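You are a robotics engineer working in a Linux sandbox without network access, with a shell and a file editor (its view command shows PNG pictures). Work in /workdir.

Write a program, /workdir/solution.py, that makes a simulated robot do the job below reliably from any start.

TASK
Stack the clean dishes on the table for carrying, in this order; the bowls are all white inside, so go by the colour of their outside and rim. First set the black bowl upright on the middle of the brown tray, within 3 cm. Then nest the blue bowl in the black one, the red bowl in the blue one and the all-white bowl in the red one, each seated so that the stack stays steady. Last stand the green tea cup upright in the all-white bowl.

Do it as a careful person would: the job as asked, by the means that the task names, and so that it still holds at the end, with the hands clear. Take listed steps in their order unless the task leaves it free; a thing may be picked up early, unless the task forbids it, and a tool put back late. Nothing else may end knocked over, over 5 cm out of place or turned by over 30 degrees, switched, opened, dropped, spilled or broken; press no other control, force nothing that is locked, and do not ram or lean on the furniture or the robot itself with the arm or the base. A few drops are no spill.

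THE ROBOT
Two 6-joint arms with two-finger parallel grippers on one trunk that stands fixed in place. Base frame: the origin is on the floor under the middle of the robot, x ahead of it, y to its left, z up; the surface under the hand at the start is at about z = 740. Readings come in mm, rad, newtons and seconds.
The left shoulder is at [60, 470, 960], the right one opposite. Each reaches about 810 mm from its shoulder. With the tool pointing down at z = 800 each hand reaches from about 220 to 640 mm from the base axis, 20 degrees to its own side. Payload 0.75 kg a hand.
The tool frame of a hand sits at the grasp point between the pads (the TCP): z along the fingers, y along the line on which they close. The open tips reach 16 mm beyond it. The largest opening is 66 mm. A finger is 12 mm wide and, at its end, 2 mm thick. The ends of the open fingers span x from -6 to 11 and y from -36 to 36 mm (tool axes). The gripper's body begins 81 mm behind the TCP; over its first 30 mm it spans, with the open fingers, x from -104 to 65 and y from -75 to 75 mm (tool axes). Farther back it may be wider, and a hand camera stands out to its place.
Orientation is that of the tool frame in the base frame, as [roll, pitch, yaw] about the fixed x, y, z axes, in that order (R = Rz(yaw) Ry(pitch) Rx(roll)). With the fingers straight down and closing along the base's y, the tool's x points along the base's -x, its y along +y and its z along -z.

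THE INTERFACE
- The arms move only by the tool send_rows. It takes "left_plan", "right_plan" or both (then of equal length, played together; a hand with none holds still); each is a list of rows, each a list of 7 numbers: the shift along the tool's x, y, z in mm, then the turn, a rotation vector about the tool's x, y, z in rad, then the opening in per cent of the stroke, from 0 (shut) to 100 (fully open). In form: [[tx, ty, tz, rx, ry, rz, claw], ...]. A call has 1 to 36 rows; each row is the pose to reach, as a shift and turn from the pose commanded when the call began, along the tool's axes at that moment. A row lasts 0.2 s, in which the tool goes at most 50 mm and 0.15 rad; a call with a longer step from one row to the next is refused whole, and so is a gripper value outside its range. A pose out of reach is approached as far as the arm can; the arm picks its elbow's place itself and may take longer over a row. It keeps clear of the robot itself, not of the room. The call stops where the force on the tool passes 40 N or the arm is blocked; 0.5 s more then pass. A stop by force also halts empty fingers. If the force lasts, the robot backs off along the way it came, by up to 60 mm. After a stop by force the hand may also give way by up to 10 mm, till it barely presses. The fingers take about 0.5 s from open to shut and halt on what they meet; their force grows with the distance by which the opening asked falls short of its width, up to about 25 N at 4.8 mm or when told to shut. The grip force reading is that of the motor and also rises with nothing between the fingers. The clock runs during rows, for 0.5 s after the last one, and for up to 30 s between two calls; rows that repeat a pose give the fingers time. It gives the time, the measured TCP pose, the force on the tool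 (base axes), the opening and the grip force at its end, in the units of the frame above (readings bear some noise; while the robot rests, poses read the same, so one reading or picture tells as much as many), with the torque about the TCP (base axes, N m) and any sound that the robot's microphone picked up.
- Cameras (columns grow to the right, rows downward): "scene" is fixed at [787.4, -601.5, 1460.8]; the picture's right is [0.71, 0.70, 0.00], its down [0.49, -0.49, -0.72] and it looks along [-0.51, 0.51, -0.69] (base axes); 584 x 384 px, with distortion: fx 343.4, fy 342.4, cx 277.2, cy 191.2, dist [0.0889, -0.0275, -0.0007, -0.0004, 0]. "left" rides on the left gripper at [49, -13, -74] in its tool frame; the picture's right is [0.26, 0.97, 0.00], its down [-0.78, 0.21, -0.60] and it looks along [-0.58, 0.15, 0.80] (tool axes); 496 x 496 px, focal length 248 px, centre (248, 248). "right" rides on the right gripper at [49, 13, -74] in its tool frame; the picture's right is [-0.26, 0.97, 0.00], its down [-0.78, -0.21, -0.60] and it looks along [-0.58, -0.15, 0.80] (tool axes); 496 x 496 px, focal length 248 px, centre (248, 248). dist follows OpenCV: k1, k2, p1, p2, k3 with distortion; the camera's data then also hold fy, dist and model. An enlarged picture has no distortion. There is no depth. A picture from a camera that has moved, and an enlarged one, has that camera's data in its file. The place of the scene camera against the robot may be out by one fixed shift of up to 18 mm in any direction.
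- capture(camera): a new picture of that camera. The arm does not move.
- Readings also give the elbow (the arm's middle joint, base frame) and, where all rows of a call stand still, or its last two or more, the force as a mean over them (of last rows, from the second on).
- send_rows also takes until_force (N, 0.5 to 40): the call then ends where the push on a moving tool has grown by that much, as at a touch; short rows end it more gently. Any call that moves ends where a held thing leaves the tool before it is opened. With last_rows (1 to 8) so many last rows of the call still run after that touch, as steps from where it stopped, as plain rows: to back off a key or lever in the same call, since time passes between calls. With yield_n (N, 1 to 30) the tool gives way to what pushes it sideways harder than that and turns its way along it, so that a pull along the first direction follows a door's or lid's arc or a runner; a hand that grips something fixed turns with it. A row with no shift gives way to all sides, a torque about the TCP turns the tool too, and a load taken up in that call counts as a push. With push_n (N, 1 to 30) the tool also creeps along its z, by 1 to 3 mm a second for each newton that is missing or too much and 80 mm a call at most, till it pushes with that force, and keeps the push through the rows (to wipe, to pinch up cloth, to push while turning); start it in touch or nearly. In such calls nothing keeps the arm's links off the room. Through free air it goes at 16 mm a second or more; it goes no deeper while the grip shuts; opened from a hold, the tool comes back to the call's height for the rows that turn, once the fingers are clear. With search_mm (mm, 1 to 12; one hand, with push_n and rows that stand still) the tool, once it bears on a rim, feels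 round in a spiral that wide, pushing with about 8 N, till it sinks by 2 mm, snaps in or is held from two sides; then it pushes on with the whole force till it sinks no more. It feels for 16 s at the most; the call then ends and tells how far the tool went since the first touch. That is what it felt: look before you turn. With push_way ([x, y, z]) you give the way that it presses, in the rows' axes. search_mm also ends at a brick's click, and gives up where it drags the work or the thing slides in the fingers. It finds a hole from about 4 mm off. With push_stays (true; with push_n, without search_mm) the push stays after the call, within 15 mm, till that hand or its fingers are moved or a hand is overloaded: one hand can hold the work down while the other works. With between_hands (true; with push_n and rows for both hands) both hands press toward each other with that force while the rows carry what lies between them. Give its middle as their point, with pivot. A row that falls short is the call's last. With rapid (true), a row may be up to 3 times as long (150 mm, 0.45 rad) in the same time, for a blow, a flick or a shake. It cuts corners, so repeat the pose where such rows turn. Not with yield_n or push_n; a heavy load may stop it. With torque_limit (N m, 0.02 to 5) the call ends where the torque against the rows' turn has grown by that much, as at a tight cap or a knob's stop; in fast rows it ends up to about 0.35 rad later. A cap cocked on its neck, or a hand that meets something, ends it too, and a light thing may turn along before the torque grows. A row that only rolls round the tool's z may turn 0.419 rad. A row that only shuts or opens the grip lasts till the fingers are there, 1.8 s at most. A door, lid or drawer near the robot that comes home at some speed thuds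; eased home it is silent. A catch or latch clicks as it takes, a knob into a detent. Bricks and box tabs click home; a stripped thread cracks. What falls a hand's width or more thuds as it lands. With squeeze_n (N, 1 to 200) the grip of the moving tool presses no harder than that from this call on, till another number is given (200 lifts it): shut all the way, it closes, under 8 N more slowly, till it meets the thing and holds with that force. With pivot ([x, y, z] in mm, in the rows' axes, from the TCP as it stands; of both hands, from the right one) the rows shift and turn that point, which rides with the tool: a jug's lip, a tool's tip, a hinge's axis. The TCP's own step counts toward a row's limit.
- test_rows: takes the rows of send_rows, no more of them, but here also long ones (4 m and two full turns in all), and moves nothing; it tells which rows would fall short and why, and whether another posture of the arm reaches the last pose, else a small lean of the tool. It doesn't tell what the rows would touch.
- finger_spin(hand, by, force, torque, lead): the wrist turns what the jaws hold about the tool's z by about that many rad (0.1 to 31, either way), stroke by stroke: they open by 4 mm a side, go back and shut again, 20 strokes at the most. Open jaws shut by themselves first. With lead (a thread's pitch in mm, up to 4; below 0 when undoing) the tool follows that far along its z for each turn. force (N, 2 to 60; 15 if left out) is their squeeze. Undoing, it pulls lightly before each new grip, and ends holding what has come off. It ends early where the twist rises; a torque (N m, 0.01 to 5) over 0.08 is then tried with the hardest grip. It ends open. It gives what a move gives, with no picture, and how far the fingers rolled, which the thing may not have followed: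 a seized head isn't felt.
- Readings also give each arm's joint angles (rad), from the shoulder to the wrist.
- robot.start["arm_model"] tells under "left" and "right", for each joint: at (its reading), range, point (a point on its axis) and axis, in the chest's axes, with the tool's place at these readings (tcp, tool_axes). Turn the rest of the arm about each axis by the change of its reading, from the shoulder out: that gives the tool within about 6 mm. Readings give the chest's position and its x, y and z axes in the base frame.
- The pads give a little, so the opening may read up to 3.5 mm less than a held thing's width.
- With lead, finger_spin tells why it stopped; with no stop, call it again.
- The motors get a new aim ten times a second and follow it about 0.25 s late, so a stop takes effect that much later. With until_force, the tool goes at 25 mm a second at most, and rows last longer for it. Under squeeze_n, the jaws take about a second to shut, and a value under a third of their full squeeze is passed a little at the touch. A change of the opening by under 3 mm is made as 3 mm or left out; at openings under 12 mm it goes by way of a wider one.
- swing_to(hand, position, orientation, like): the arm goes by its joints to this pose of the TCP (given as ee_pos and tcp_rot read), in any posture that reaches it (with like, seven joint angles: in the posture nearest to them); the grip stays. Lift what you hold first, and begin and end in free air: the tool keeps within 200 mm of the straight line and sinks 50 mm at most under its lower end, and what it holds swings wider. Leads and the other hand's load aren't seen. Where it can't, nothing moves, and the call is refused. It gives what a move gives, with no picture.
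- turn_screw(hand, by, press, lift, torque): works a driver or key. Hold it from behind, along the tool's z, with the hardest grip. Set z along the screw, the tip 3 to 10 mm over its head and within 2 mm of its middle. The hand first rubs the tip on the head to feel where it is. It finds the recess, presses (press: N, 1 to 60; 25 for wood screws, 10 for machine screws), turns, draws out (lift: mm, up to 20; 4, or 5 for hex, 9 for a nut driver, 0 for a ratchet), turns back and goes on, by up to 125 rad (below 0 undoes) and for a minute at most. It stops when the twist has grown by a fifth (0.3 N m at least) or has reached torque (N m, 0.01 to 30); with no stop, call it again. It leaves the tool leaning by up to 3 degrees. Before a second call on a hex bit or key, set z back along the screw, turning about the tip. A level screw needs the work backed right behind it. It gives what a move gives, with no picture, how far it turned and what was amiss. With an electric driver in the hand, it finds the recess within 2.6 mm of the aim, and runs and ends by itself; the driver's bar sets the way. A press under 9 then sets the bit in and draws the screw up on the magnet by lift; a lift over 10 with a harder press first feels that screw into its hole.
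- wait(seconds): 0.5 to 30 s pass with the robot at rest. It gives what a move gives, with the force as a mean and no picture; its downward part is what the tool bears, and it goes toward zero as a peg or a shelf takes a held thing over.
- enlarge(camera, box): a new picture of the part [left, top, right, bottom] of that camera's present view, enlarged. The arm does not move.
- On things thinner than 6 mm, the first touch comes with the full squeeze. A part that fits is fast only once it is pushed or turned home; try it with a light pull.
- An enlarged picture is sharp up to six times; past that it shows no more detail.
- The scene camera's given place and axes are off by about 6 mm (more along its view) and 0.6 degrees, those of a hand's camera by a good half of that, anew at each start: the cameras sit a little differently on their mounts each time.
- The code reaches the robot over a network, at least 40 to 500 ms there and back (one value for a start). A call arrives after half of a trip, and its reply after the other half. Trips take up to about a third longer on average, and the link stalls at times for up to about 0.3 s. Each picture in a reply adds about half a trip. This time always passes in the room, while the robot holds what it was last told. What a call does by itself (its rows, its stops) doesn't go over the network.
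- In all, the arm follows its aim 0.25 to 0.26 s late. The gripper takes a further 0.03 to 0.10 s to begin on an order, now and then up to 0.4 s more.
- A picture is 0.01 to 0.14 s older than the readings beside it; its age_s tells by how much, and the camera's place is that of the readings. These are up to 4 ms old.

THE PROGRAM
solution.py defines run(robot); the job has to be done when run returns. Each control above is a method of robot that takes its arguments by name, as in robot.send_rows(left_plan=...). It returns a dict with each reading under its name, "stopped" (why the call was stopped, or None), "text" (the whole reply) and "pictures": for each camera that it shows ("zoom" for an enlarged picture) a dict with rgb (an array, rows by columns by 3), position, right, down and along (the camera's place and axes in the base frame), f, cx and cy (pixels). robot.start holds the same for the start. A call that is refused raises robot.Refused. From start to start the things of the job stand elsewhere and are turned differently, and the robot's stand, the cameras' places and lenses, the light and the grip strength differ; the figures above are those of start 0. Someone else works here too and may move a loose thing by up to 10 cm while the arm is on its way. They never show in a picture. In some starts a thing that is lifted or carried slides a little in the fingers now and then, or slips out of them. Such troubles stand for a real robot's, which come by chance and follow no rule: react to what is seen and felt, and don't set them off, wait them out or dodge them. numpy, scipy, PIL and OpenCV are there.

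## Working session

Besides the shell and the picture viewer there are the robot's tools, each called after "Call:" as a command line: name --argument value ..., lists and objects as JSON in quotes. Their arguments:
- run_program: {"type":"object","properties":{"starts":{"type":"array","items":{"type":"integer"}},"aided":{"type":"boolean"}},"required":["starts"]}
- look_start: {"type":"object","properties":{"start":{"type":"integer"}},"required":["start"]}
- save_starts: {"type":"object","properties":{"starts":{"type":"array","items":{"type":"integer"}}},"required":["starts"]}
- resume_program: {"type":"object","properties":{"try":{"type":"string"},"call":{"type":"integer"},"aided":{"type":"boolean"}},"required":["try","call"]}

Start 0 reads:
t: 0.0
left_ee_pos: [350.1, 50.9, 985.6]
left_tcp_rot: [3.129, -0.007, 3.14]
left_force: [-0.5, 0.6, -0.1]
left_moment: [-0.04, -0.01, 0.01]
left_finger_gap: 66.1
left_grip_force: 0.1
left_joint angles: [0.965, 0.572, 0.0, 0.981, 0.0, 1.604, 0.963]
left_elbow: [181.1, 295.1, 1179.9]
right_ee_pos: [330.1, -256.4, 1078.9]
right_tcp_rot: [-3.136, -0.009, -3.141]
right_force: [-0.1, 0.2, 0.2]
right_moment: [-0.02, -0.01, -0.03]
right_finger_gap: 66.1
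right_grip_force: 0.0
right_joint angles: [0.668, -0.042, 0.0, 1.557, 0.003, 1.637, 0.668]
right_elbow: [97.1, -441.1, 1262.1]
chest position: [0.0, -0.0, 960.1]
chest axes: [[1.0, -0.0002, 0.0], [0.0002, 1.0, 0.0], [0.0, 0.0, 1.0]]
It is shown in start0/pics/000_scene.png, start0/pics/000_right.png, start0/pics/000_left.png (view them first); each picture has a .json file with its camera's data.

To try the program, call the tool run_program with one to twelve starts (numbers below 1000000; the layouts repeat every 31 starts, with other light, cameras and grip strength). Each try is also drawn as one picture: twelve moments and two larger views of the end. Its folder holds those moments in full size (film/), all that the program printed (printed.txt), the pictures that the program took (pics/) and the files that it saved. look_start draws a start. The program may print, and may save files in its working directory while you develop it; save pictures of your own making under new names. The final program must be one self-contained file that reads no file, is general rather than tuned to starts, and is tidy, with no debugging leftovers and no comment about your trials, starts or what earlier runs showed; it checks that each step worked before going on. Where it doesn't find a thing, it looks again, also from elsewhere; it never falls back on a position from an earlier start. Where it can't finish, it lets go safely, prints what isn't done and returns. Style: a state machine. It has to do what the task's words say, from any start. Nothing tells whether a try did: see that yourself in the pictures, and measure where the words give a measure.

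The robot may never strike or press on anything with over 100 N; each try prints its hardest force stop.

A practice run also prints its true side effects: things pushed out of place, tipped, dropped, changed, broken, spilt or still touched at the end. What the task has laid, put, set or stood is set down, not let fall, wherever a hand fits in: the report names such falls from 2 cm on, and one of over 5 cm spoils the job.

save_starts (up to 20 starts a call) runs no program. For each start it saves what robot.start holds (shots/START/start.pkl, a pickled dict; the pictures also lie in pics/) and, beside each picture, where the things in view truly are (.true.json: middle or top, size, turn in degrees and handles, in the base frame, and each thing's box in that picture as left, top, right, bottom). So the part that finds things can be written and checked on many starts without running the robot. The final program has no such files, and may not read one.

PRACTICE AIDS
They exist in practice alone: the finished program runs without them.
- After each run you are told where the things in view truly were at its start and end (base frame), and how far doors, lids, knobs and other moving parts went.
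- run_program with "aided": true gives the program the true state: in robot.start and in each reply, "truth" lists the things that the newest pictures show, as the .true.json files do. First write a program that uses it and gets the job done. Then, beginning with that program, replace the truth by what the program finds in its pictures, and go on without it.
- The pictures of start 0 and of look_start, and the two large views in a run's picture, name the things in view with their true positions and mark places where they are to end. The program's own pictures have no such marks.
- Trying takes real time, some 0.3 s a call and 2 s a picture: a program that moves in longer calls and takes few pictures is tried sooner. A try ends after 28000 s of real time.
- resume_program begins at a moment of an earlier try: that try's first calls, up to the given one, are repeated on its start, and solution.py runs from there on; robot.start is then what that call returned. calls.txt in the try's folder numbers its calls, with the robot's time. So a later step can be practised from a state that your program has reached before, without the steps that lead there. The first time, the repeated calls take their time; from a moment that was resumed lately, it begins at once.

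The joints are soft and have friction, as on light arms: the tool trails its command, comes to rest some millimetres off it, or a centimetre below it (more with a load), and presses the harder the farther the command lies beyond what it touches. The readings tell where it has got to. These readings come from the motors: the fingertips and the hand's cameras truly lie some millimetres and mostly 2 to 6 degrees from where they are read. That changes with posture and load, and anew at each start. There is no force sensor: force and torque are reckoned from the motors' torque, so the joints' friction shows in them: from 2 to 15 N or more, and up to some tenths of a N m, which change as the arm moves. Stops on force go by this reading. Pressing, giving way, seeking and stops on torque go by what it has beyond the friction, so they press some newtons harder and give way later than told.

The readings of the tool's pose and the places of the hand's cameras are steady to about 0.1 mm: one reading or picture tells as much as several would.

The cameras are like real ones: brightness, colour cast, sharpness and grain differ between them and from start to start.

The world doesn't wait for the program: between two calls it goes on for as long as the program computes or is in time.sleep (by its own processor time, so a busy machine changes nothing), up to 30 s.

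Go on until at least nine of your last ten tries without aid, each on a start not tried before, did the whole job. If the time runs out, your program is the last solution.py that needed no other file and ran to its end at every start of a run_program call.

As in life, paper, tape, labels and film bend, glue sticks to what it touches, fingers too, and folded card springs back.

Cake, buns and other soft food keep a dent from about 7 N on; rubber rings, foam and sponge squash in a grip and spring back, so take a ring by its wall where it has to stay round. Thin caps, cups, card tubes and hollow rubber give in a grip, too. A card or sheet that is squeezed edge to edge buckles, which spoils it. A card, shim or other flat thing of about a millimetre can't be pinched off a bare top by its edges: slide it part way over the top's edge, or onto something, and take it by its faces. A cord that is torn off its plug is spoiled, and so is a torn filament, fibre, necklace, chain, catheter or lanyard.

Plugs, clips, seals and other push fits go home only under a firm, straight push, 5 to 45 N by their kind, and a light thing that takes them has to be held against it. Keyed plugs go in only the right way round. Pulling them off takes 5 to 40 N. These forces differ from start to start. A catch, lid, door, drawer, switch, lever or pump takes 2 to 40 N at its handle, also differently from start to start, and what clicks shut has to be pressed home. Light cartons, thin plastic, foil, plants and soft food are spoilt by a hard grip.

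```bash
cd /workdir; ls -laR . | head -50; cat start0/pics/*.json; nproc; free -g; python3 -c "import numpy, scipy, cv2, PIL; print(numpy.__version__, scipy.__version__, cv2.__version__, PIL.__version__)"; python3 --version
```

```text
.:
total 16
drwxr-xr-x  4 agent agent 4096 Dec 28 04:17 .
drwxr-xr-x 22 root  root  4096 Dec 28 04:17 ..
drwxr-xr-x  2 agent agent 4096 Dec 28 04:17 pics
drwxr-xr-x  3 agent agent 4096 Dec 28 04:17 start0

./pics:
total 8
drwxr-xr-x 2 agent agent 4096 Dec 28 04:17 .
drwxr-xr-x 4 agent agent 4096 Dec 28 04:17 ..

./start0:
total 12
drwxr-xr-x 3 agent agent 4096 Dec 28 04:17 .
drwxr-xr-x 4 agent agent 4096 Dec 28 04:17 ..
drwxr-xr-x 2 agent agent 4096 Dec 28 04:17 pics

./start0/pics:
total 1124
drwxr-xr-x 2 agent agent   4096 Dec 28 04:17 .
drwxr-xr-x 3 agent agent   4096 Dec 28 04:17 ..
-rw-r--r-- 1 agent agent    195 Jan  1  1970 000_left.json
-rw-r--r-- 1 agent agent 358853 Jan  1  1970 000_left.png
-rw-r--r-- 1 agent agent    199 Jan  1  1970 000_right.json
-rw-r--r-- 1 agent agent 365300 Jan  1  1970 000_right.png
-rw-r--r-- 1 agent agent    276 Jan  1  1970 000_scene.json
-rw-r--r-- 1 agent agent 400522 Jan  1  1970 000_scene.png
{"position": [302.3, 37.4, 1059.5], "right": [-0.2538, 0.9672, 0.0147], "down": [0.7804, 0.1957, 0.5938], "along": [0.5714, 0.1622, -0.8045], "f": 248.3, "cx": 248.0, "cy": 248.0, "age_s": 0.094}{"position": [282.1, -244.0, 1152.9], "right": [0.2574, 0.9663, -0.0061], "down": [0.7809, -0.2043, 0.5904], "along": [0.5692, -0.1567, -0.8071], "f": 248.3, "cx": 248.0, "cy": 248.0, "age_s": 0.093}{"position": [787.4, -601.5, 1460.8], "right": [0.7123, 0.7019, 0.0], "down": [0.4873, -0.4945, -0.7197], "along": [-0.5052, 0.5126, -0.6942], "f": 343.4, "cx": 277.2, "cy": 191.2, "fy": 342.4, "dist": [0.0889, -0.0275, -0.0007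, -0.0004, 0], "model": "radial", "age_s": 0.088}2
               total        used        free      shared  buff/cache   available
Mem:               3           0           3           0           0           3
Swap:              0           0           0
2.3.5 1.16.1 4.12.0 12.3.0
Python 3.13.15
```

View /workdir/start0/pics/000_scene.png

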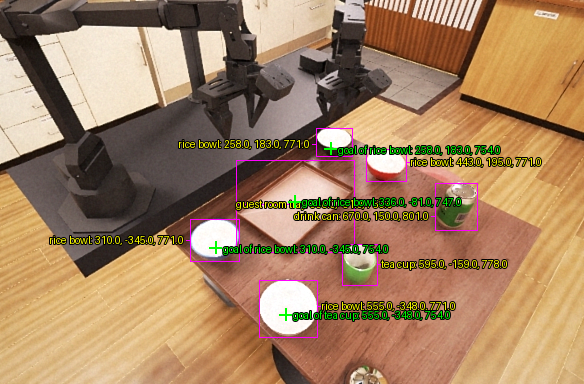

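View /workdir/start0/pics/000_right.png

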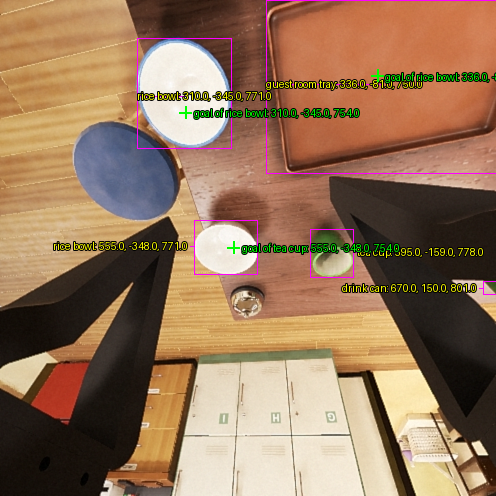

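View /workdir/start0/pics/000_left.png

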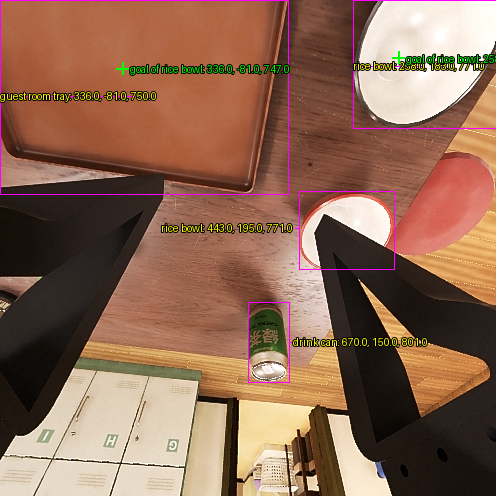

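Call:
save_starts --starts '[0,1,2,3,4,5,6,7,8,9,10,11,12,13,14,15,16,17,18,19]'

```text
shots/0: start.pkl, pics/000_scene.true.json, pics/000_right.true.json, pics/000_left.true.json
shots/1: start.pkl, pics/000_scene.true.json, pics/000_right.true.json, pics/000_left.true.json
shots/2: start.pkl, pics/000_scene.true.json, pics/000_right.true.json, pics/000_left.true.json
shots/3: start.pkl, pics/000_scene.true.json, pics/000_right.true.json, pics/000_left.true.json
shots/4: start.pkl, pics/000_scene.true.json, pics/000_right.true.json, pics/000_left.true.json
shots/5: start.pkl, pics/000_scene.true.json, pics/000_right.true.json, pics/000_left.true.json
shots/6: start.pkl, pics/000_scene.true.json, pics/000_right.true.json, pics/000_left.true.json
shots/7: start.pkl, pics/000_scene.true.json, pics/000_right.true.json, pics/000_left.true.json
shots/8: start.pkl, pics/000_scene.true.json, pics/000_right.true.json, pics/000_left.true.json
shots/9: start.pkl, pics/000_scene.true.json, pics/000_right.true.json, pics/000_left.true.json
shots/10: start.pkl, pics/000_scene.true.json, pics/000_right.true.json, pics/000_left.true.json
shots/11: start.pkl, pics/000_scene.true.json, pics/000_right.true.json, pics/000_left.true.json
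shots/12: start.pkl, pics/000_scene.true.json, pics/000_right.true.json, pics/000_left.true.json
shots/13: start.pkl, pics/000_scene.true.json, pics/000_right.true.json, pics/000_left.true.json
shots/14: start.pkl, pics/000_scene.true.json, pics/000_right.true.json, pics/000_left.true.json
shots/15: start.pkl, pics/000_scene.true.json, pics/000_right.true.json, pics/000_left.true.json
shots/16: start.pkl, pics/000_scene.true.json, pics/000_right.true.json, pics/000_left.true.json
shots/17: start.pkl, pics/000_scene.true.json, pics/000_right.true.json, pics/000_left.true.json
shots/18: start.pkl, pics/000_scene.true.json, pics/000_right.true.json, pics/000_left.true.json
shots/19: start.pkl, pics/000_scene.true.json, pics/000_right.true.json, pics/000_left.true.json
```

```bash
cd /workdir; ls shots/0 shots/0/pics; cat shots/0/pics/000_scene.true.json; echo; python3 -c "
import pickle
d=pickle.load(open('shots/0/start.pkl','rb'))
for k,v in d.items():
    if k=='pictures':
        for c,p in v.items(): print(c,{a:(b if a!='rgb' else b.shape) for a,b in p.items()})
    else: print(k,repr(v))
"
```

```text
shots/0:
pics
start.pkl

shots/0/pics:
000_left.json
000_left.png
000_left.true.json
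000_right.json
000_right.png
000_right.true.json
000_scene.json
000_scene.png
000_scene.true.json
{"time_s": 0.0, "things": [{"name": "rice bowl", "centre": [258.0, 183.0, 771.0], "size": [116.0, 110.0, 61.0], "yaw": -6.0, "tilt": 0, "foot_top_z": [740.0, 801.0], "box": [316, 128, 352, 156]}, {"name": "guest room tray", "centre": [336.0, -81.0, 750.0], "size": [300.0, 200.0, 20.0], "yaw": -87.0, "tilt": 0, "foot_top_z": [740.0, 760.0], "box": [236, 160, 354, 252]}, {"name": "rice bowl", "centre": [310.0, -345.0, 771.0], "size": [116.0, 110.0, 61.0], "yaw": 21.0, "tilt": 0, "foot_top_z": [740.0, 801.0], "box": [190, 219, 239, 261]}, {"name": "rice bowl", "centre": [443.0, 195.0, 771.0], "size": [116.0, 110.0, 61.0], "yaw": 141.0, "tilt": 0, "foot_top_z": [740.0, 801.0], "box": [366, 149, 406, 181]}, {"name": "rice bowl", "centre": [555.0, -348.0, 771.0], "size": [116.0, 110.0, 61.0], "yaw": -180.0, "tilt": 0, "foot_top_z": [740.0, 801.0], "box": [259, 280, 317, 337]}, {"name": "tea cup", "centre": [595.0, -159.0, 778.0], "size": [70.0, 67.0, 75.0], "yaw": -111.0, "tilt": 0, "foot_top_z": [740.0, 815.0], "box": [342, 244, 377, 285]}, {"name": "drink can", "centre": [670.0, 150.0, 801.0], "size": [66.0, 66.0, 122.0], "yaw": -60.0, "tilt": 0, "foot_top_z": [740.0, 862.0], "box": [435, 183, 477, 230]}]}
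stopped None
text 't: 0.0\nleft_ee_pos: [350.1, 50.9, 985.6]\nleft_tcp_rot: [3.129, -0.007, 3.14]\nleft_force: [-0.5, 0.6, -0.1]\nleft_moment: [-0.04, -0.01, 0.01]\nleft_finger_gap: 66.1\nleft_grip_force: 0.1\nleft_joint angles: [0.965, 0.572, 0.0, 0.981, 0.0, 1.604, 0.963]\nleft_elbow: [181.1, 295.1, 1179.9]\nright_ee_pos: [330.1, -256.4, 1078.9]\nright_tcp_rot: [-3.136, -0.009, -3.141]\nright_force: [-0.1, 0.2, 0.2]\nright_moment: [-0.02, -0.01, -0.03]\nright_finger_gap: 66.1\nright_grip_force: 0.0\nright_joint angles: [0.668, -0.042, 0.0, 1.557, 0.003, 1.637, 0.668]\nright_elbow: [97.1, -441.1, 1262.1]\nchest position: [0.0, -0.0, 960.1]\nchest axes: [[1.0, -0.0002, 0.0], [0.0002, 1.0, 0.0], [0.0, 0.0, 1.0]]'
t 0.0
left_ee_pos [350.1, 50.9, 985.6]
left_tcp_rot [3.129, -0.007, 3.14]
left_force [-0.5, 0.6, -0.1]
left_moment [-0.04, -0.01, 0.01]
left_finger_gap 66.1
left_grip_force 0.1
left_joint angles [0.965, 0.572, 0.0, 0.981, 0.0, 1.604, 0.963]
left_elbow [181.1, 295.1, 1179.9]
right_ee_pos [330.1, -256.4, 1078.9]
right_tcp_rot [-3.136, -0.009, -3.141]
right_force [-0.1, 0.2, 0.2]
right_moment [-0.02, -0.01, -0.03]
right_finger_gap 66.1
right_grip_force 0.0
right_joint angles [0.668, -0.042, 0.0, 1.557, 0.003, 1.637, 0.668]
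right_elbow [97.1, -441.1, 1262.1]
chest position [0.0, -0.0, 960.1]
chest axes [[1.0, -0.0002, 0.0], [0.0002, 1.0, 0.0], [0.0, 0.0, 1.0]]
scene {'position': array([ 787.4, -601.5, 1460.8]), 'right': array([0.7123, 0.7019, 0.    ]), 'down': array([ 0.4873, -0.4945, -0.7197]), 'along': array([-0.5052,  0.5126, -0.6942]), 'f': 343.4, 'cx': 277.2, 'cy': 191.2, 'fy': 342.4, 'dist': array([ 0.0889, -0.0275, -0.0007, -0.0004,  0.    ]), 'model': 'radial', 'age_s': 0.088, 'rgb': (384, 584, 3)}
right {'position': array([ 282.1, -244. , 1152.9]), 'right': array([ 0.2574,  0.9663, -0.0061]), 'down': array([ 0.7809, -0.2043,  0.5904]), 'along': array([ 0.5692, -0.1567, -0.8071]), 'f': 248.3, 'cx': 248.0, 'cy': 248.0, 'age_s': 0.093, 'rgb': (496, 496, 3)}
left {'position': array([ 302.3,   37.4, 1059.5]), 'right': array([-0.2538,  0.9672,  0.0147]), 'down': array([0.7804, 0.1957, 0.5938]), 'along': array([ 0.5714,  0.1622, -0.8045]), 'f': 248.3, 'cx': 248.0, 'cy': 248.0, 'age_s': 0.094, 'rgb': (496, 496, 3)}
arm_model {'left': {'at': [0.96552, 0.57229, 0.0, 0.9807, -0.00052, 1.60361, 0.96325], 'range': [[-3.05433, 3.05433], [-1.81514, 1.22173], [0.0, 0.0], [0.03491, 3.10669], [-3.05433, 3.05433], [-1.8326, 2.19911], [-3.05433, 3.05433]], 'point': [[60.0, 470.0, -48.1], [60.0, 470.0, 0.0], [60.0, 470.0, 0.0], [180.9, 295.2, 219.9], [294.7, 130.8, 223.5], [351.6, 48.6, 225.3], [350.8, 49.9, 120.5]], 'axis': [[0.0, 0.0, -1.0], [0.8223, 0.5691, 0.0], [0.0, 0.0, 0.0], [0.8223, 0.5691, 0.0], [-0.569, 0.8222, -0.0178], [0.8223, 0.5691, 0.0005], [0.0081, -0.0126, 0.9999]], 'slides': [False, False, False, False, False, False, False], 'tcp': [350.1, 51.1, 25.5], 'tool_axes': [[-1.0, 0.0014, 0.0073], [0.0015, 0.9999, 0.0126], [-0.0073, 0.0126, -0.9999]]}, 'right': {'at': [0.66794, -0.04171, 0.0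, 1.55736, 0.00262, 1.63677, 0.66759], 'range': [[-3.05433, 3.05433], [-1.81514, 1.22173], [0.0, 0.0], [0.03491, 3.10669], [-3.05433, 3.05433], [-1.8326, 2.19911], [-3.05433, 3.05433]], 'point': [[60.0, -470.0, -48.0], [60.0, -470.0, 0.0], [60.0, -470.0, 0.0], [96.9, -440.9, 302.2], [253.7, -317.2, 313.3], [332.1, -255.4, 318.8], [331.0, -255.9, 214.0]], 'axis': [[0.0, 0.0, 1.0], [-0.6193, 0.7851, 0.0], [0.0, 0.0, 0.0], [-0.6193, 0.7851, 0.0], [0.7839, 0.6184, 0.0552], [-0.6195, 0.785, 0.0026], [-0.0101, -0.0047, -0.9999]], 'slides': [False, False, False, False, False, False, False], 'tcp': [330.1, -256.3, 119.0], 'tool_axes': [[-1.0, 0.0004, 0.0093], [0.0003, 1.0, -0.0047], [-0.0093, -0.0047, -0.9999]]}}
```

```bash
cd /workdir; mkdir -p dev; cat > dev/mont.py <<'E'
import pickle, sys, numpy as np, cv2, json
from PIL import Image
def mont(ims, cols, name):
    h=max(i.shape[0] for i in ims); w=max(i.shape[1] for i in ims)
    rows=(len(ims)+cols-1)//cols
    M=np.zeros((rows*h,cols*w,3),np.uint8)
    for k,i in enumerate(ims):
        M[(k//cols)*h:(k//cols)*h+i.shape[0],(k%cols)*w:(k%cols)*w+i.shape[1]]=i
    Image.fromarray(M).save(name)
if __name__=='__main__':
    for a,(lo,hi) in enumerate([(0,9),(9,18)]):
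        ims=[]
        for s in range(lo,hi):
            d=pickle.load(open(f'shots/{s}/start.pkl','rb'))
            im=np.ascontiguousarray(d['pictures']['scene']['rgb'])
            cv2.putText(im,str(s),(5,25),0,0.9,(255,0,0),2)
            ims.append(im)
        mont(ims,3,f'dev/m{a}.png')
E
python3 dev/mont.py
python3 - <<'E'
import json,pickle
for s in range(20):
    d=pickle.load(open(f'/workdir/shots/{s}/start.pkl','rb'))
    t=json.load(open(f'/workdir/shots/{s}/pics/000_scene.true.json'))
    print(s, d['pictures']['scene']['position'], d['left_ee_pos'], d['right_ee_pos'], d['chest position'])
    for th in t['things']: print('    ',th['name'],th['centre'],th['size'],th['yaw'],th['foot_top_z'])
E
```

```text
0 [ 787.4 -601.5 1460.8] [350.1, 50.9, 985.6] [330.1, -256.4, 1078.9] [0.0, -0.0, 960.1]
     rice bowl [258.0, 183.0, 771.0] [116.0, 110.0, 61.0] -6.0 [740.0, 801.0]
     guest room tray [336.0, -81.0, 750.0] [300.0, 200.0, 20.0] -87.0 [740.0, 760.0]
     rice bowl [310.0, -345.0, 771.0] [116.0, 110.0, 61.0] 21.0 [740.0, 801.0]
     rice bowl [443.0, 195.0, 771.0] [116.0, 110.0, 61.0] 141.0 [740.0, 801.0]
     rice bowl [555.0, -348.0, 771.0] [116.0, 110.0, 61.0] -180.0 [740.0, 801.0]
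     tea cup [595.0, -159.0, 778.0] [70.0, 67.0, 75.0] -111.0 [740.0, 815.0]
     drink can [670.0, 150.0, 801.0] [66.0, 66.0, 122.0] -60.0 [740.0, 862.0]
1 [ 994.   131.5 1471.9] [289.2, 22.5, 1034.4] [389.5, -441.2, 1084.0] [0.2, -0.1, 959.9]
     rice bowl [244.0, 105.0, 771.0] [116.0, 110.0, 61.0] -162.0 [740.0, 801.0]
     guest room tray [350.0, -142.0, 750.0] [300.0, 200.0, 20.0] -90.0 [740.0, 760.0]
     rice bowl [320.0, -395.0, 771.0] [116.0, 110.0, 61.0] 13.0 [740.0, 801.0]
     rice bowl [384.0, 106.0, 771.0] [116.0, 110.0, 61.0] 142.0 [740.0, 801.0]
     rice bowl [559.0, -391.0, 771.0] [116.0, 110.0, 61.0] 54.0 [740.0, 801.0]
     tea cup [607.0, -228.0, 778.0] [70.0, 67.0, 75.0] -8.0 [740.0, 815.0]
2 [1093.2  492.8 1755.2] [346.0, 74.4, 986.5] [295.7, -195.5, 1103.6] [0.0, -0.0, 959.8]
     rice bowl [275.0, 237.0, 771.0] [116.0, 110.0, 61.0] -141.0 [740.0, 801.0]
     guest room tray [358.0, -52.0, 750.0] [300.0, 200.0, 20.0] -94.0 [740.0, 760.0]
     rice bowl [334.0, -349.0, 771.0] [116.0, 110.0, 61.0] 76.0 [740.0, 801.0]
     rice bowl [468.0, 229.0, 771.0] [116.0, 110.0, 61.0] -143.0 [740.0, 801.0]
     rice bowl [511.0, -300.0, 771.0] [116.0, 110.0, 61.0] 75.0 [740.0, 801.0]
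     tea cup [620.0, -117.0, 778.0] [70.0, 67.0, 75.0] 78.0 [740.0, 815.0]
     drink can [720.0, 150.0, 801.0] [66.0, 66.0, 122.0] -60.0 [740.0, 862.0]
3 [ 949.   104.  1522.9] [337.2, 107.7, 985.9] [324.5, -143.0, 1042.1] [-0.1, -0.0, 959.9]
     rice bowl [383.0, 276.0, 771.0] [116.0, 110.0, 61.0] -100.0 [740.0, 801.0]
     guest room tray [334.0, -58.0, 750.0] [300.0, 200.0, 20.0] 100.0 [740.0, 760.0]
     rice bowl [340.0, -295.0, 771.0] [116.0, 110.0, 61.0] -90.0 [740.0, 801.0]
     rice bowl [599.0, 120.0, 771.0] [116.0, 110.0, 61.0] -90.0 [740.0, 801.0]
     rice bowl [586.0, -216.0, 771.0] [116.0, 110.0, 61.0] -4.0 [740.0, 801.0]
     tea cup [561.0, -24.0, 778.0] [70.0, 67.0, 75.0] 70.0 [740.0, 815.0]
     drink can [720.0, 200.0, 801.0] [66.0, 66.0, 122.0] -60.0 [740.0, 862.0]
4 [ 840.3 -205.8 1641.5] [320.9, 149.8, 1017.0] [277.3, -85.3, 1071.8] [-0.0, 0.1, 959.9]
     rice bowl [315.0, 346.0, 771.0] [116.0, 110.0, 61.0] -174.0 [740.0, 801.0]
     guest room tray [325.0, 47.0, 750.0] [300.0, 200.0, 20.0] -93.0 [740.0, 760.0]
     rice bowl [310.0, -235.0, 771.0] [116.0, 110.0, 61.0] -79.0 [740.0, 801.0]
     rice bowl [614.0, 279.0, 771.0] [116.0, 110.0, 61.0] 131.0 [740.0, 801.0]
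     rice bowl [492.0, -206.0, 771.0] [116.0, 110.0, 61.0] -20.0 [740.0, 801.0]
     tea cup [576.0, 104.0, 778.0] [70.0, 67.0, 75.0] -89.0 [740.0, 815.0]
5 [ 903.   -24.1 1654.5] [351.9, 37.2, 984.9] [352.7, -290.2, 1107.5] [0.1, 0.0, 959.9]
     rice bowl [263.0, 190.0, 771.0] [116.0, 110.0, 61.0] -86.0 [740.0, 801.0]
     guest room tray [319.0, -100.0, 750.0] [300.0, 200.0, 20.0] -90.0 [740.0, 760.0]
     rice bowl [288.0, -339.0, 771.0] [116.0, 110.0, 61.0] 69.0 [740.0, 801.0]
     rice bowl [425.0, 168.0, 771.0] [116.0, 110.0, 61.0] -46.0 [740.0, 801.0]
     rice bowl [477.0, -393.0, 771.0] [116.0, 110.0, 61.0] -19.0 [740.0, 801.0]
     tea cup [618.0, -172.0, 778.0] [70.0, 67.0, 75.0] 108.0 [740.0, 815.0]
     drink can [720.0, 100.0, 801.0] [66.0, 66.0, 122.0] -60.0 [740.0, 862.0]
6 [ 663.9  669.4 1530.9] [340.1, 322.8, 1029.1] [351.2, -40.0, 985.4] [-0.0, 0.1, 960.1]
     rice bowl [276.0, 376.0, 771.0] [116.0, 110.0, 61.0] 63.0 [740.0, 801.0]
     guest room tray [318.0, 100.0, 750.0] [300.0, 200.0, 20.0] -90.0 [740.0, 760.0]
     rice bowl [283.0, -185.0, 771.0] [116.0, 110.0, 61.0] 123.0 [740.0, 801.0]
     rice bowl [565.0, 275.0, 771.0] [116.0, 110.0, 61.0] 155.0 [740.0, 801.0]
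     rice bowl [506.0, -26.0, 771.0] [116.0, 110.0, 61.0] -65.0 [740.0, 801.0]
     tea cup [583.0, 132.0, 778.0] [70.0, 67.0, 75.0] 153.0 [740.0, 815.0]
     drink can [720.0, 300.0, 801.0] [66.0, 66.0, 122.0] -60.0 [740.0, 862.0]
     desk bell [718.0, -160.0, 771.0] [85.0, 85.0, 62.0] -90.0 [740.0, 802.0]
7 [ 236.7 -759.9 1381.8] [334.3, 117.5, 1047.8] [303.7, -182.3, 1070.7] [-0.0, 0.0, 960.0]
     rice bowl [274.0, 271.0, 771.0] [116.0, 110.0, 61.0] -172.0 [740.0, 801.0]
     guest room tray [296.0, -38.0, 750.0] [300.0, 200.0, 20.0] 87.0 [740.0, 760.0]
     rice bowl [368.0, -284.0, 771.0] [116.0, 110.0, 61.0] 56.0 [740.0, 801.0]
     rice bowl [485.0, 254.0, 771.0] [116.0, 110.0, 61.0] 142.0 [740.0, 801.0]
     rice bowl [521.0, -291.0, 771.0] [116.0, 110.0, 61.0] 176.0 [740.0, 801.0]
     tea cup [545.0, -82.0, 778.0] [70.0, 67.0, 75.0] 143.0 [740.0, 815.0]
     drink can [670.0, 200.0, 801.0] [66.0, 66.0, 122.0] -60.0 [740.0, 862.0]
8 [ 579.4  615.3 1636.3] [341.9, 282.3, 1009.7] [350.0, -55.2, 1029.8] [0.0, -0.0, 959.9]
     rice bowl [303.0, 398.0, 771.0] [116.0, 110.0, 61.0] -83.0 [740.0, 801.0]
     guest room tray [359.0, 174.0, 750.0] [300.0, 200.0, 20.0] 8.0 [740.0, 760.0]
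     rice bowl [329.0, -124.0, 771.0] [116.0, 110.0, 61.0] -2.0 [740.0, 801.0]
     rice bowl [533.0, 402.0, 771.0] [116.0, 110.0, 61.0] -166.0 [740.0, 801.0]
     rice bowl [597.0, -151.0, 771.0] [116.0, 110.0, 61.0] 80.0 [740.0, 801.0]
     tea cup [677.0, 191.0, 778.0] [70.0, 67.0, 75.0] 126.0 [740.0, 815.0]
     drink can [670.0, 350.0, 801.0] [66.0, 66.0, 122.0] -60.0 [740.0, 862.0]
9 [ 689.9 -628.5 1531.6] [336.4, 111.4, 1032.9] [309.1, -172.7, 1074.6] [0.0, 0.2, 960.1]
     rice bowl [397.0, 177.0, 771.0] [116.0, 110.0, 61.0] -170.0 [740.0, 801.0]
     guest room tray [321.0, -87.0, 750.0] [300.0, 200.0, 20.0] -92.0 [740.0, 760.0]
     rice bowl [341.0, -338.0, 771.0] [116.0, 110.0, 61.0] 162.0 [740.0, 801.0]
     rice bowl [590.0, 165.0, 771.0] [116.0, 110.0, 61.0] 111.0 [740.0, 801.0]
     rice bowl [641.0, -285.0, 771.0] [116.0, 110.0, 61.0] -151.0 [740.0, 801.0]
     tea cup [594.0, -118.0, 778.0] [70.0, 67.0, 75.0] -143.0 [740.0, 815.0]
     drink can [720.0, 100.0, 801.0] [66.0, 66.0, 122.0] -60.0 [740.0, 862.0]
10 [ 937.7   -8.  1589.3] [333.9, 117.9, 986.2] [322.7, -147.0, 1017.3] [0.2, 0.1, 960.0]
     rice bowl [298.0, 211.0, 771.0] [116.0, 110.0, 61.0] -91.0 [740.0, 801.0]
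     guest room tray [380.0, -72.0, 750.0] [300.0, 200.0, 20.0] -2.0 [740.0, 760.0]
     rice bowl [399.0, -323.0, 771.0] [116.0, 110.0, 61.0] -168.0 [740.0, 801.0]
     rice bowl [550.0, 196.0, 771.0] [116.0, 110.0, 61.0] 132.0 [740.0, 801.0]
     rice bowl [627.0, -250.0, 771.0] [116.0, 110.0, 61.0] 179.0 [740.0, 801.0]
     tea cup [628.0, -84.0, 778.0] [70.0, 67.0, 75.0] 178.0 [740.0, 815.0]
11 [1079.   532.  1637.4] [289.8, 14.5, 1036.6] [409.6, -316.9, 1075.4] [-0.1, 0.1, 959.9]
     rice bowl [309.0, 161.0, 771.0] [116.0, 110.0, 61.0] -165.0 [740.0, 801.0]
     guest room tray [287.0, -72.0, 750.0] [300.0, 200.0, 20.0] 89.0 [740.0, 760.0]
     rice bowl [295.0, -379.0, 771.0] [116.0, 110.0, 61.0] 108.0 [740.0, 801.0]
     rice bowl [504.0, 96.0, 771.0] [116.0, 110.0, 61.0] 33.0 [740.0, 801.0]
     rice bowl [500.0, -401.0, 771.0] [116.0, 110.0, 61.0] -174.0 [740.0, 801.0]
     tea cup [508.0, -204.0, 778.0] [70.0, 67.0, 75.0] -127.0 [740.0, 815.0]
     desk bell [702.0, -360.0, 771.0] [85.0, 85.0, 62.0] -90.0 [740.0, 802.0]
12 [ 925.5 -926.2 1554.1] [346.0, 74.7, 985.8] [340.3, -243.8, 1101.6] [0.0, -0.1, 960.1]
     rice bowl [300.0, 219.0, 771.0] [116.0, 110.0, 61.0] 77.0 [740.0, 801.0]
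     guest room tray [314.0, -38.0, 750.0] [300.0, 200.0, 20.0] -82.0 [740.0, 760.0]
     rice bowl [313.0, -323.0, 771.0] [116.0, 110.0, 61.0] 26.0 [740.0, 801.0]
     rice bowl [541.0, 119.0, 771.0] [116.0, 110.0, 61.0] -172.0 [740.0, 801.0]
     rice bowl [571.0, -281.0, 771.0] [116.0, 110.0, 61.0] 90.0 [740.0, 801.0]
     tea cup [590.0, -154.0, 778.0] [70.0, 67.0, 75.0] 71.0 [740.0, 815.0]
     drink can [720.0, 150.0, 801.0] [66.0, 66.0, 122.0] -60.0 [740.0, 862.0]
13 [ 768.6  436.6 1408.2] [341.5, 94.1, 986.6] [420.3, -273.3, 1026.6] [0.1, 0.1, 959.8]
     rice bowl [285.0, 187.0, 771.0] [116.0, 110.0, 61.0] -166.0 [740.0, 801.0]
     guest room tray [303.0, -50.0, 750.0] [300.0, 200.0, 20.0] -90.0 [740.0, 760.0]
     rice bowl [322.0, -330.0, 771.0] [116.0, 110.0, 61.0] -178.0 [740.0, 801.0]
     rice bowl [494.0, 163.0, 771.0] [116.0, 110.0, 61.0] -177.0 [740.0, 801.0]
     rice bowl [498.0, -252.0, 771.0] [116.0, 110.0, 61.0] 179.0 [740.0, 801.0]
     tea cup [539.0, 45.0, 778.0] [70.0, 67.0, 75.0] -168.0 [740.0, 815.0]
     desk bell [703.0, -310.0, 771.0] [85.0, 85.0, 62.0] -90.0 [740.0, 802.0]
     drink can [720.0, 150.0, 801.0] [66.0, 66.0, 122.0] -60.0 [740.0, 862.0]
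14 [ 691.6 -587.2 1359.1] [306.7, 177.4, 1090.3] [347.1, -69.7, 986.6] [-0.2, 0.1, 959.9]
     rice bowl [373.0, 331.0, 771.0] [116.0, 110.0, 61.0] 6.0 [740.0, 801.0]
     guest room tray [320.0, 100.0, 750.0] [300.0, 200.0, 20.0] -90.0 [740.0, 760.0]
     rice bowl [299.0, -197.0, 771.0] [116.0, 110.0, 61.0] 1.0 [740.0, 801.0]
     rice bowl [543.0, 323.0, 771.0] [116.0, 110.0, 61.0] 29.0 [740.0, 801.0]
     rice bowl [496.0, -161.0, 771.0] [116.0, 110.0, 61.0] -37.0 [740.0, 801.0]
     tea cup [563.0, 48.0, 778.0] [70.0, 67.0, 75.0] -94.0 [740.0, 815.0]
     desk bell [720.0, -160.0, 771.0] [85.0, 85.0, 62.0] -90.0 [740.0, 802.0]
15 [ 807.5 -112.3 1600.5] [322.5, 146.0, 1031.3] [339.3, -100.9, 1032.9] [-0.1, -0.1, 960.0]
     rice bowl [277.0, 264.0, 771.0] [116.0, 110.0, 61.0] -133.0 [740.0, 801.0]
     guest room tray [313.0, 14.0, 750.0] [300.0, 200.0, 20.0] -173.0 [740.0, 760.0]
     rice bowl [251.0, -226.0, 771.0] [116.0, 110.0, 61.0] 7.0 [740.0, 801.0]
     rice bowl [430.0, 235.0, 771.0] [116.0, 110.0, 61.0] -3.0 [740.0, 801.0]
     rice bowl [490.0, -217.0, 771.0] [116.0, 110.0, 61.0] -71.0 [740.0, 801.0]
     tea cup [530.0, 62.0, 778.0] [70.0, 67.0, 75.0] 11.0 [740.0, 815.0]
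16 [ 960.   516.7 1784.6] [280.0, 77.7, 1070.8] [455.4, -344.1, 1018.6] [-0.1, -0.1, 960.0]
     rice bowl [310.0, 156.0, 771.0] [116.0, 110.0, 61.0] -4.0 [740.0, 801.0]
     guest room tray [305.0, -100.0, 750.0] [300.0, 200.0, 20.0] -90.0 [740.0, 760.0]
     rice bowl [304.0, -345.0, 771.0] [116.0, 110.0, 61.0] -95.0 [740.0, 801.0]
     rice bowl [548.0, 110.0, 771.0] [116.0, 110.0, 61.0] 41.0 [740.0, 801.0]
     rice bowl [557.0, -337.0, 771.0] [116.0, 110.0, 61.0] -140.0 [740.0, 801.0]
     tea cup [543.0, -71.0, 778.0] [70.0, 67.0, 75.0] -105.0 [740.0, 815.0]
     desk bell [705.0, -360.0, 771.0] [85.0, 85.0, 62.0] -90.0 [740.0, 802.0]
17 [ 668.5 -427.1 1580.2] [362.8, 207.5, 1036.0] [278.5, -80.9, 1058.4] [0.2, -0.1, 960.1]
     rice bowl [322.0, 329.0, 771.0] [116.0, 110.0, 61.0] -40.0 [740.0, 801.0]
     guest room tray [358.0, 36.0, 750.0] [300.0, 200.0, 20.0] -4.0 [740.0, 760.0]
     rice bowl [341.0, -188.0, 771.0] [116.0, 110.0, 61.0] -140.0 [740.0, 801.0]
     rice bowl [519.0, 309.0, 771.0] [116.0, 110.0, 61.0] 38.0 [740.0, 801.0]
     rice bowl [583.0, -187.0, 771.0] [116.0, 110.0, 61.0] -15.0 [740.0, 801.0]
     tea cup [626.0, 131.0, 778.0] [70.0, 67.0, 75.0] -135.0 [740.0, 815.0]
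     drink can [720.0, 300.0, 801.0] [66.0, 66.0, 122.0] -60.0 [740.0, 862.0]
18 [ 771.1  745.5 1428.5] [358.5, 365.1, 1036.3] [353.8, -11.0, 984.9] [-0.1, -0.0, 960.0]
     rice bowl [264.0, 390.0, 771.0] [116.0, 110.0, 61.0] 32.0 [740.0, 801.0]
     guest room tray [323.0, 100.0, 750.0] [300.0, 200.0, 20.0] -90.0 [740.0, 760.0]
     rice bowl [276.0, -182.0, 771.0] [116.0, 110.0, 61.0] -150.0 [740.0, 801.0]
     rice bowl [480.0, 383.0, 771.0] [116.0, 110.0, 61.0] 148.0 [740.0, 801.0]
     rice bowl [522.0, -32.0, 771.0] [116.0, 110.0, 61.0] -105.0 [740.0, 801.0]
     tea cup [622.0, 118.0, 778.0] [70.0, 67.0, 75.0] 153.0 [740.0, 815.0]
     drink can [720.0, 300.0, 801.0] [66.0, 66.0, 122.0] -60.0 [740.0, 862.0]
19 [ 895.8 -819.3 1554.1] [312.2, 167.6, 1049.1] [348.3, -61.1, 1008.5] [0.0, 0.1, 960.0]
     rice bowl [340.0, 308.0, 771.0] [116.0, 110.0, 61.0] -90.0 [740.0, 801.0]
     guest room tray [370.0, 95.0, 750.0] [300.0, 200.0, 20.0] 176.0 [740.0, 760.0]
     rice bowl [267.0, -181.0, 771.0] [116.0, 110.0, 61.0] 26.0 [740.0, 801.0]
     rice bowl [581.0, 299.0, 771.0] [116.0, 110.0, 61.0] 73.0 [740.0, 801.0]
     rice bowl [494.0, -124.0, 771.0] [116.0, 110.0, 61.0] 38.0 [740.0, 801.0]
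     tea cup [610.0, 48.0, 778.0] [70.0, 67.0, 75.0] -76.0 [740.0, 815.0]
```

View /workdir/dev/m0.png

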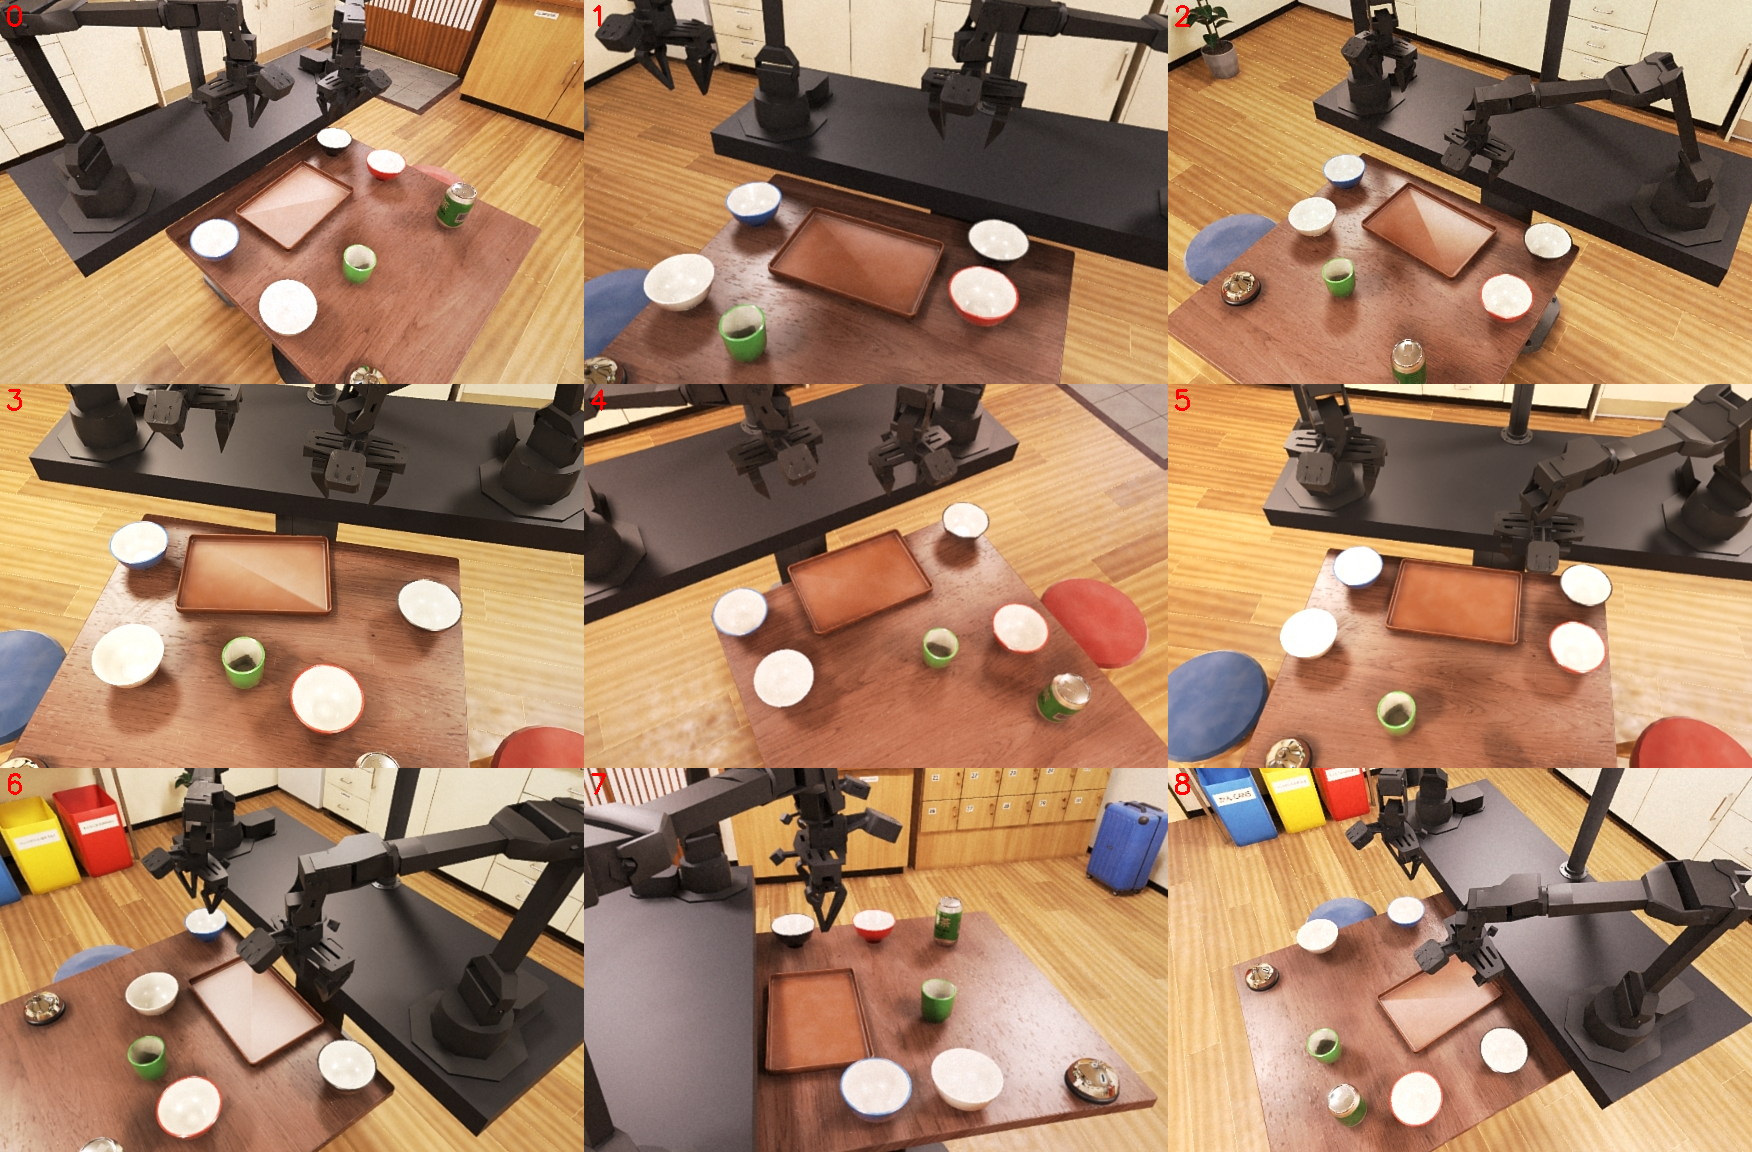

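View /workdir/dev/m1.png

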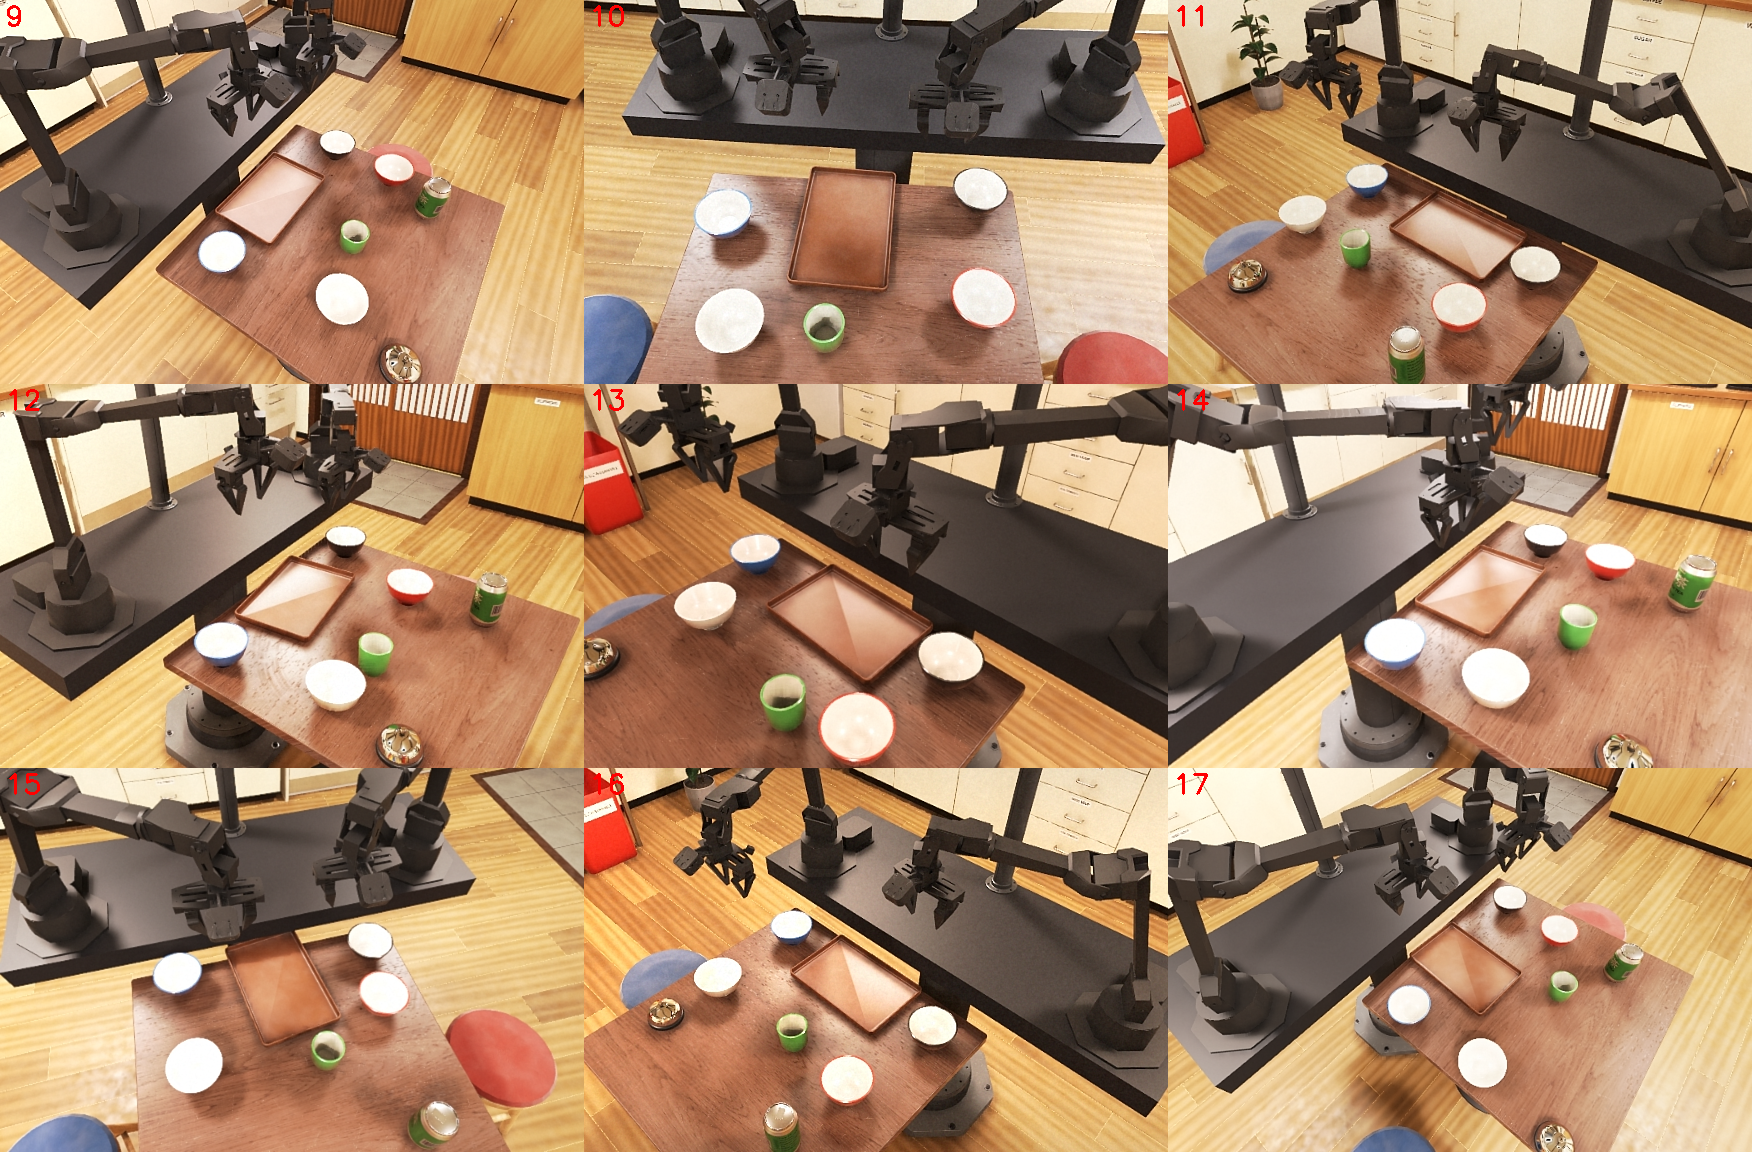

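```bash
cd /workdir; python3 - <<'E'
import sys; sys.path.insert(0,'dev')
from mont import *
ims=[]
for s in range(1,7):
    d=pickle.load(open(f'shots/{s}/start.pkl','rb'))
    for c in ('left','right'):
        im=np.ascontiguousarray(d['pictures'][c]['rgb'])
        cv2.putText(im,f'{s} {c}',(5,25),0,0.9,(255,0,0),2)
        ims.append(im)
mont(ims,4,'dev/m2.png')
E
```

```text
(no output)
```

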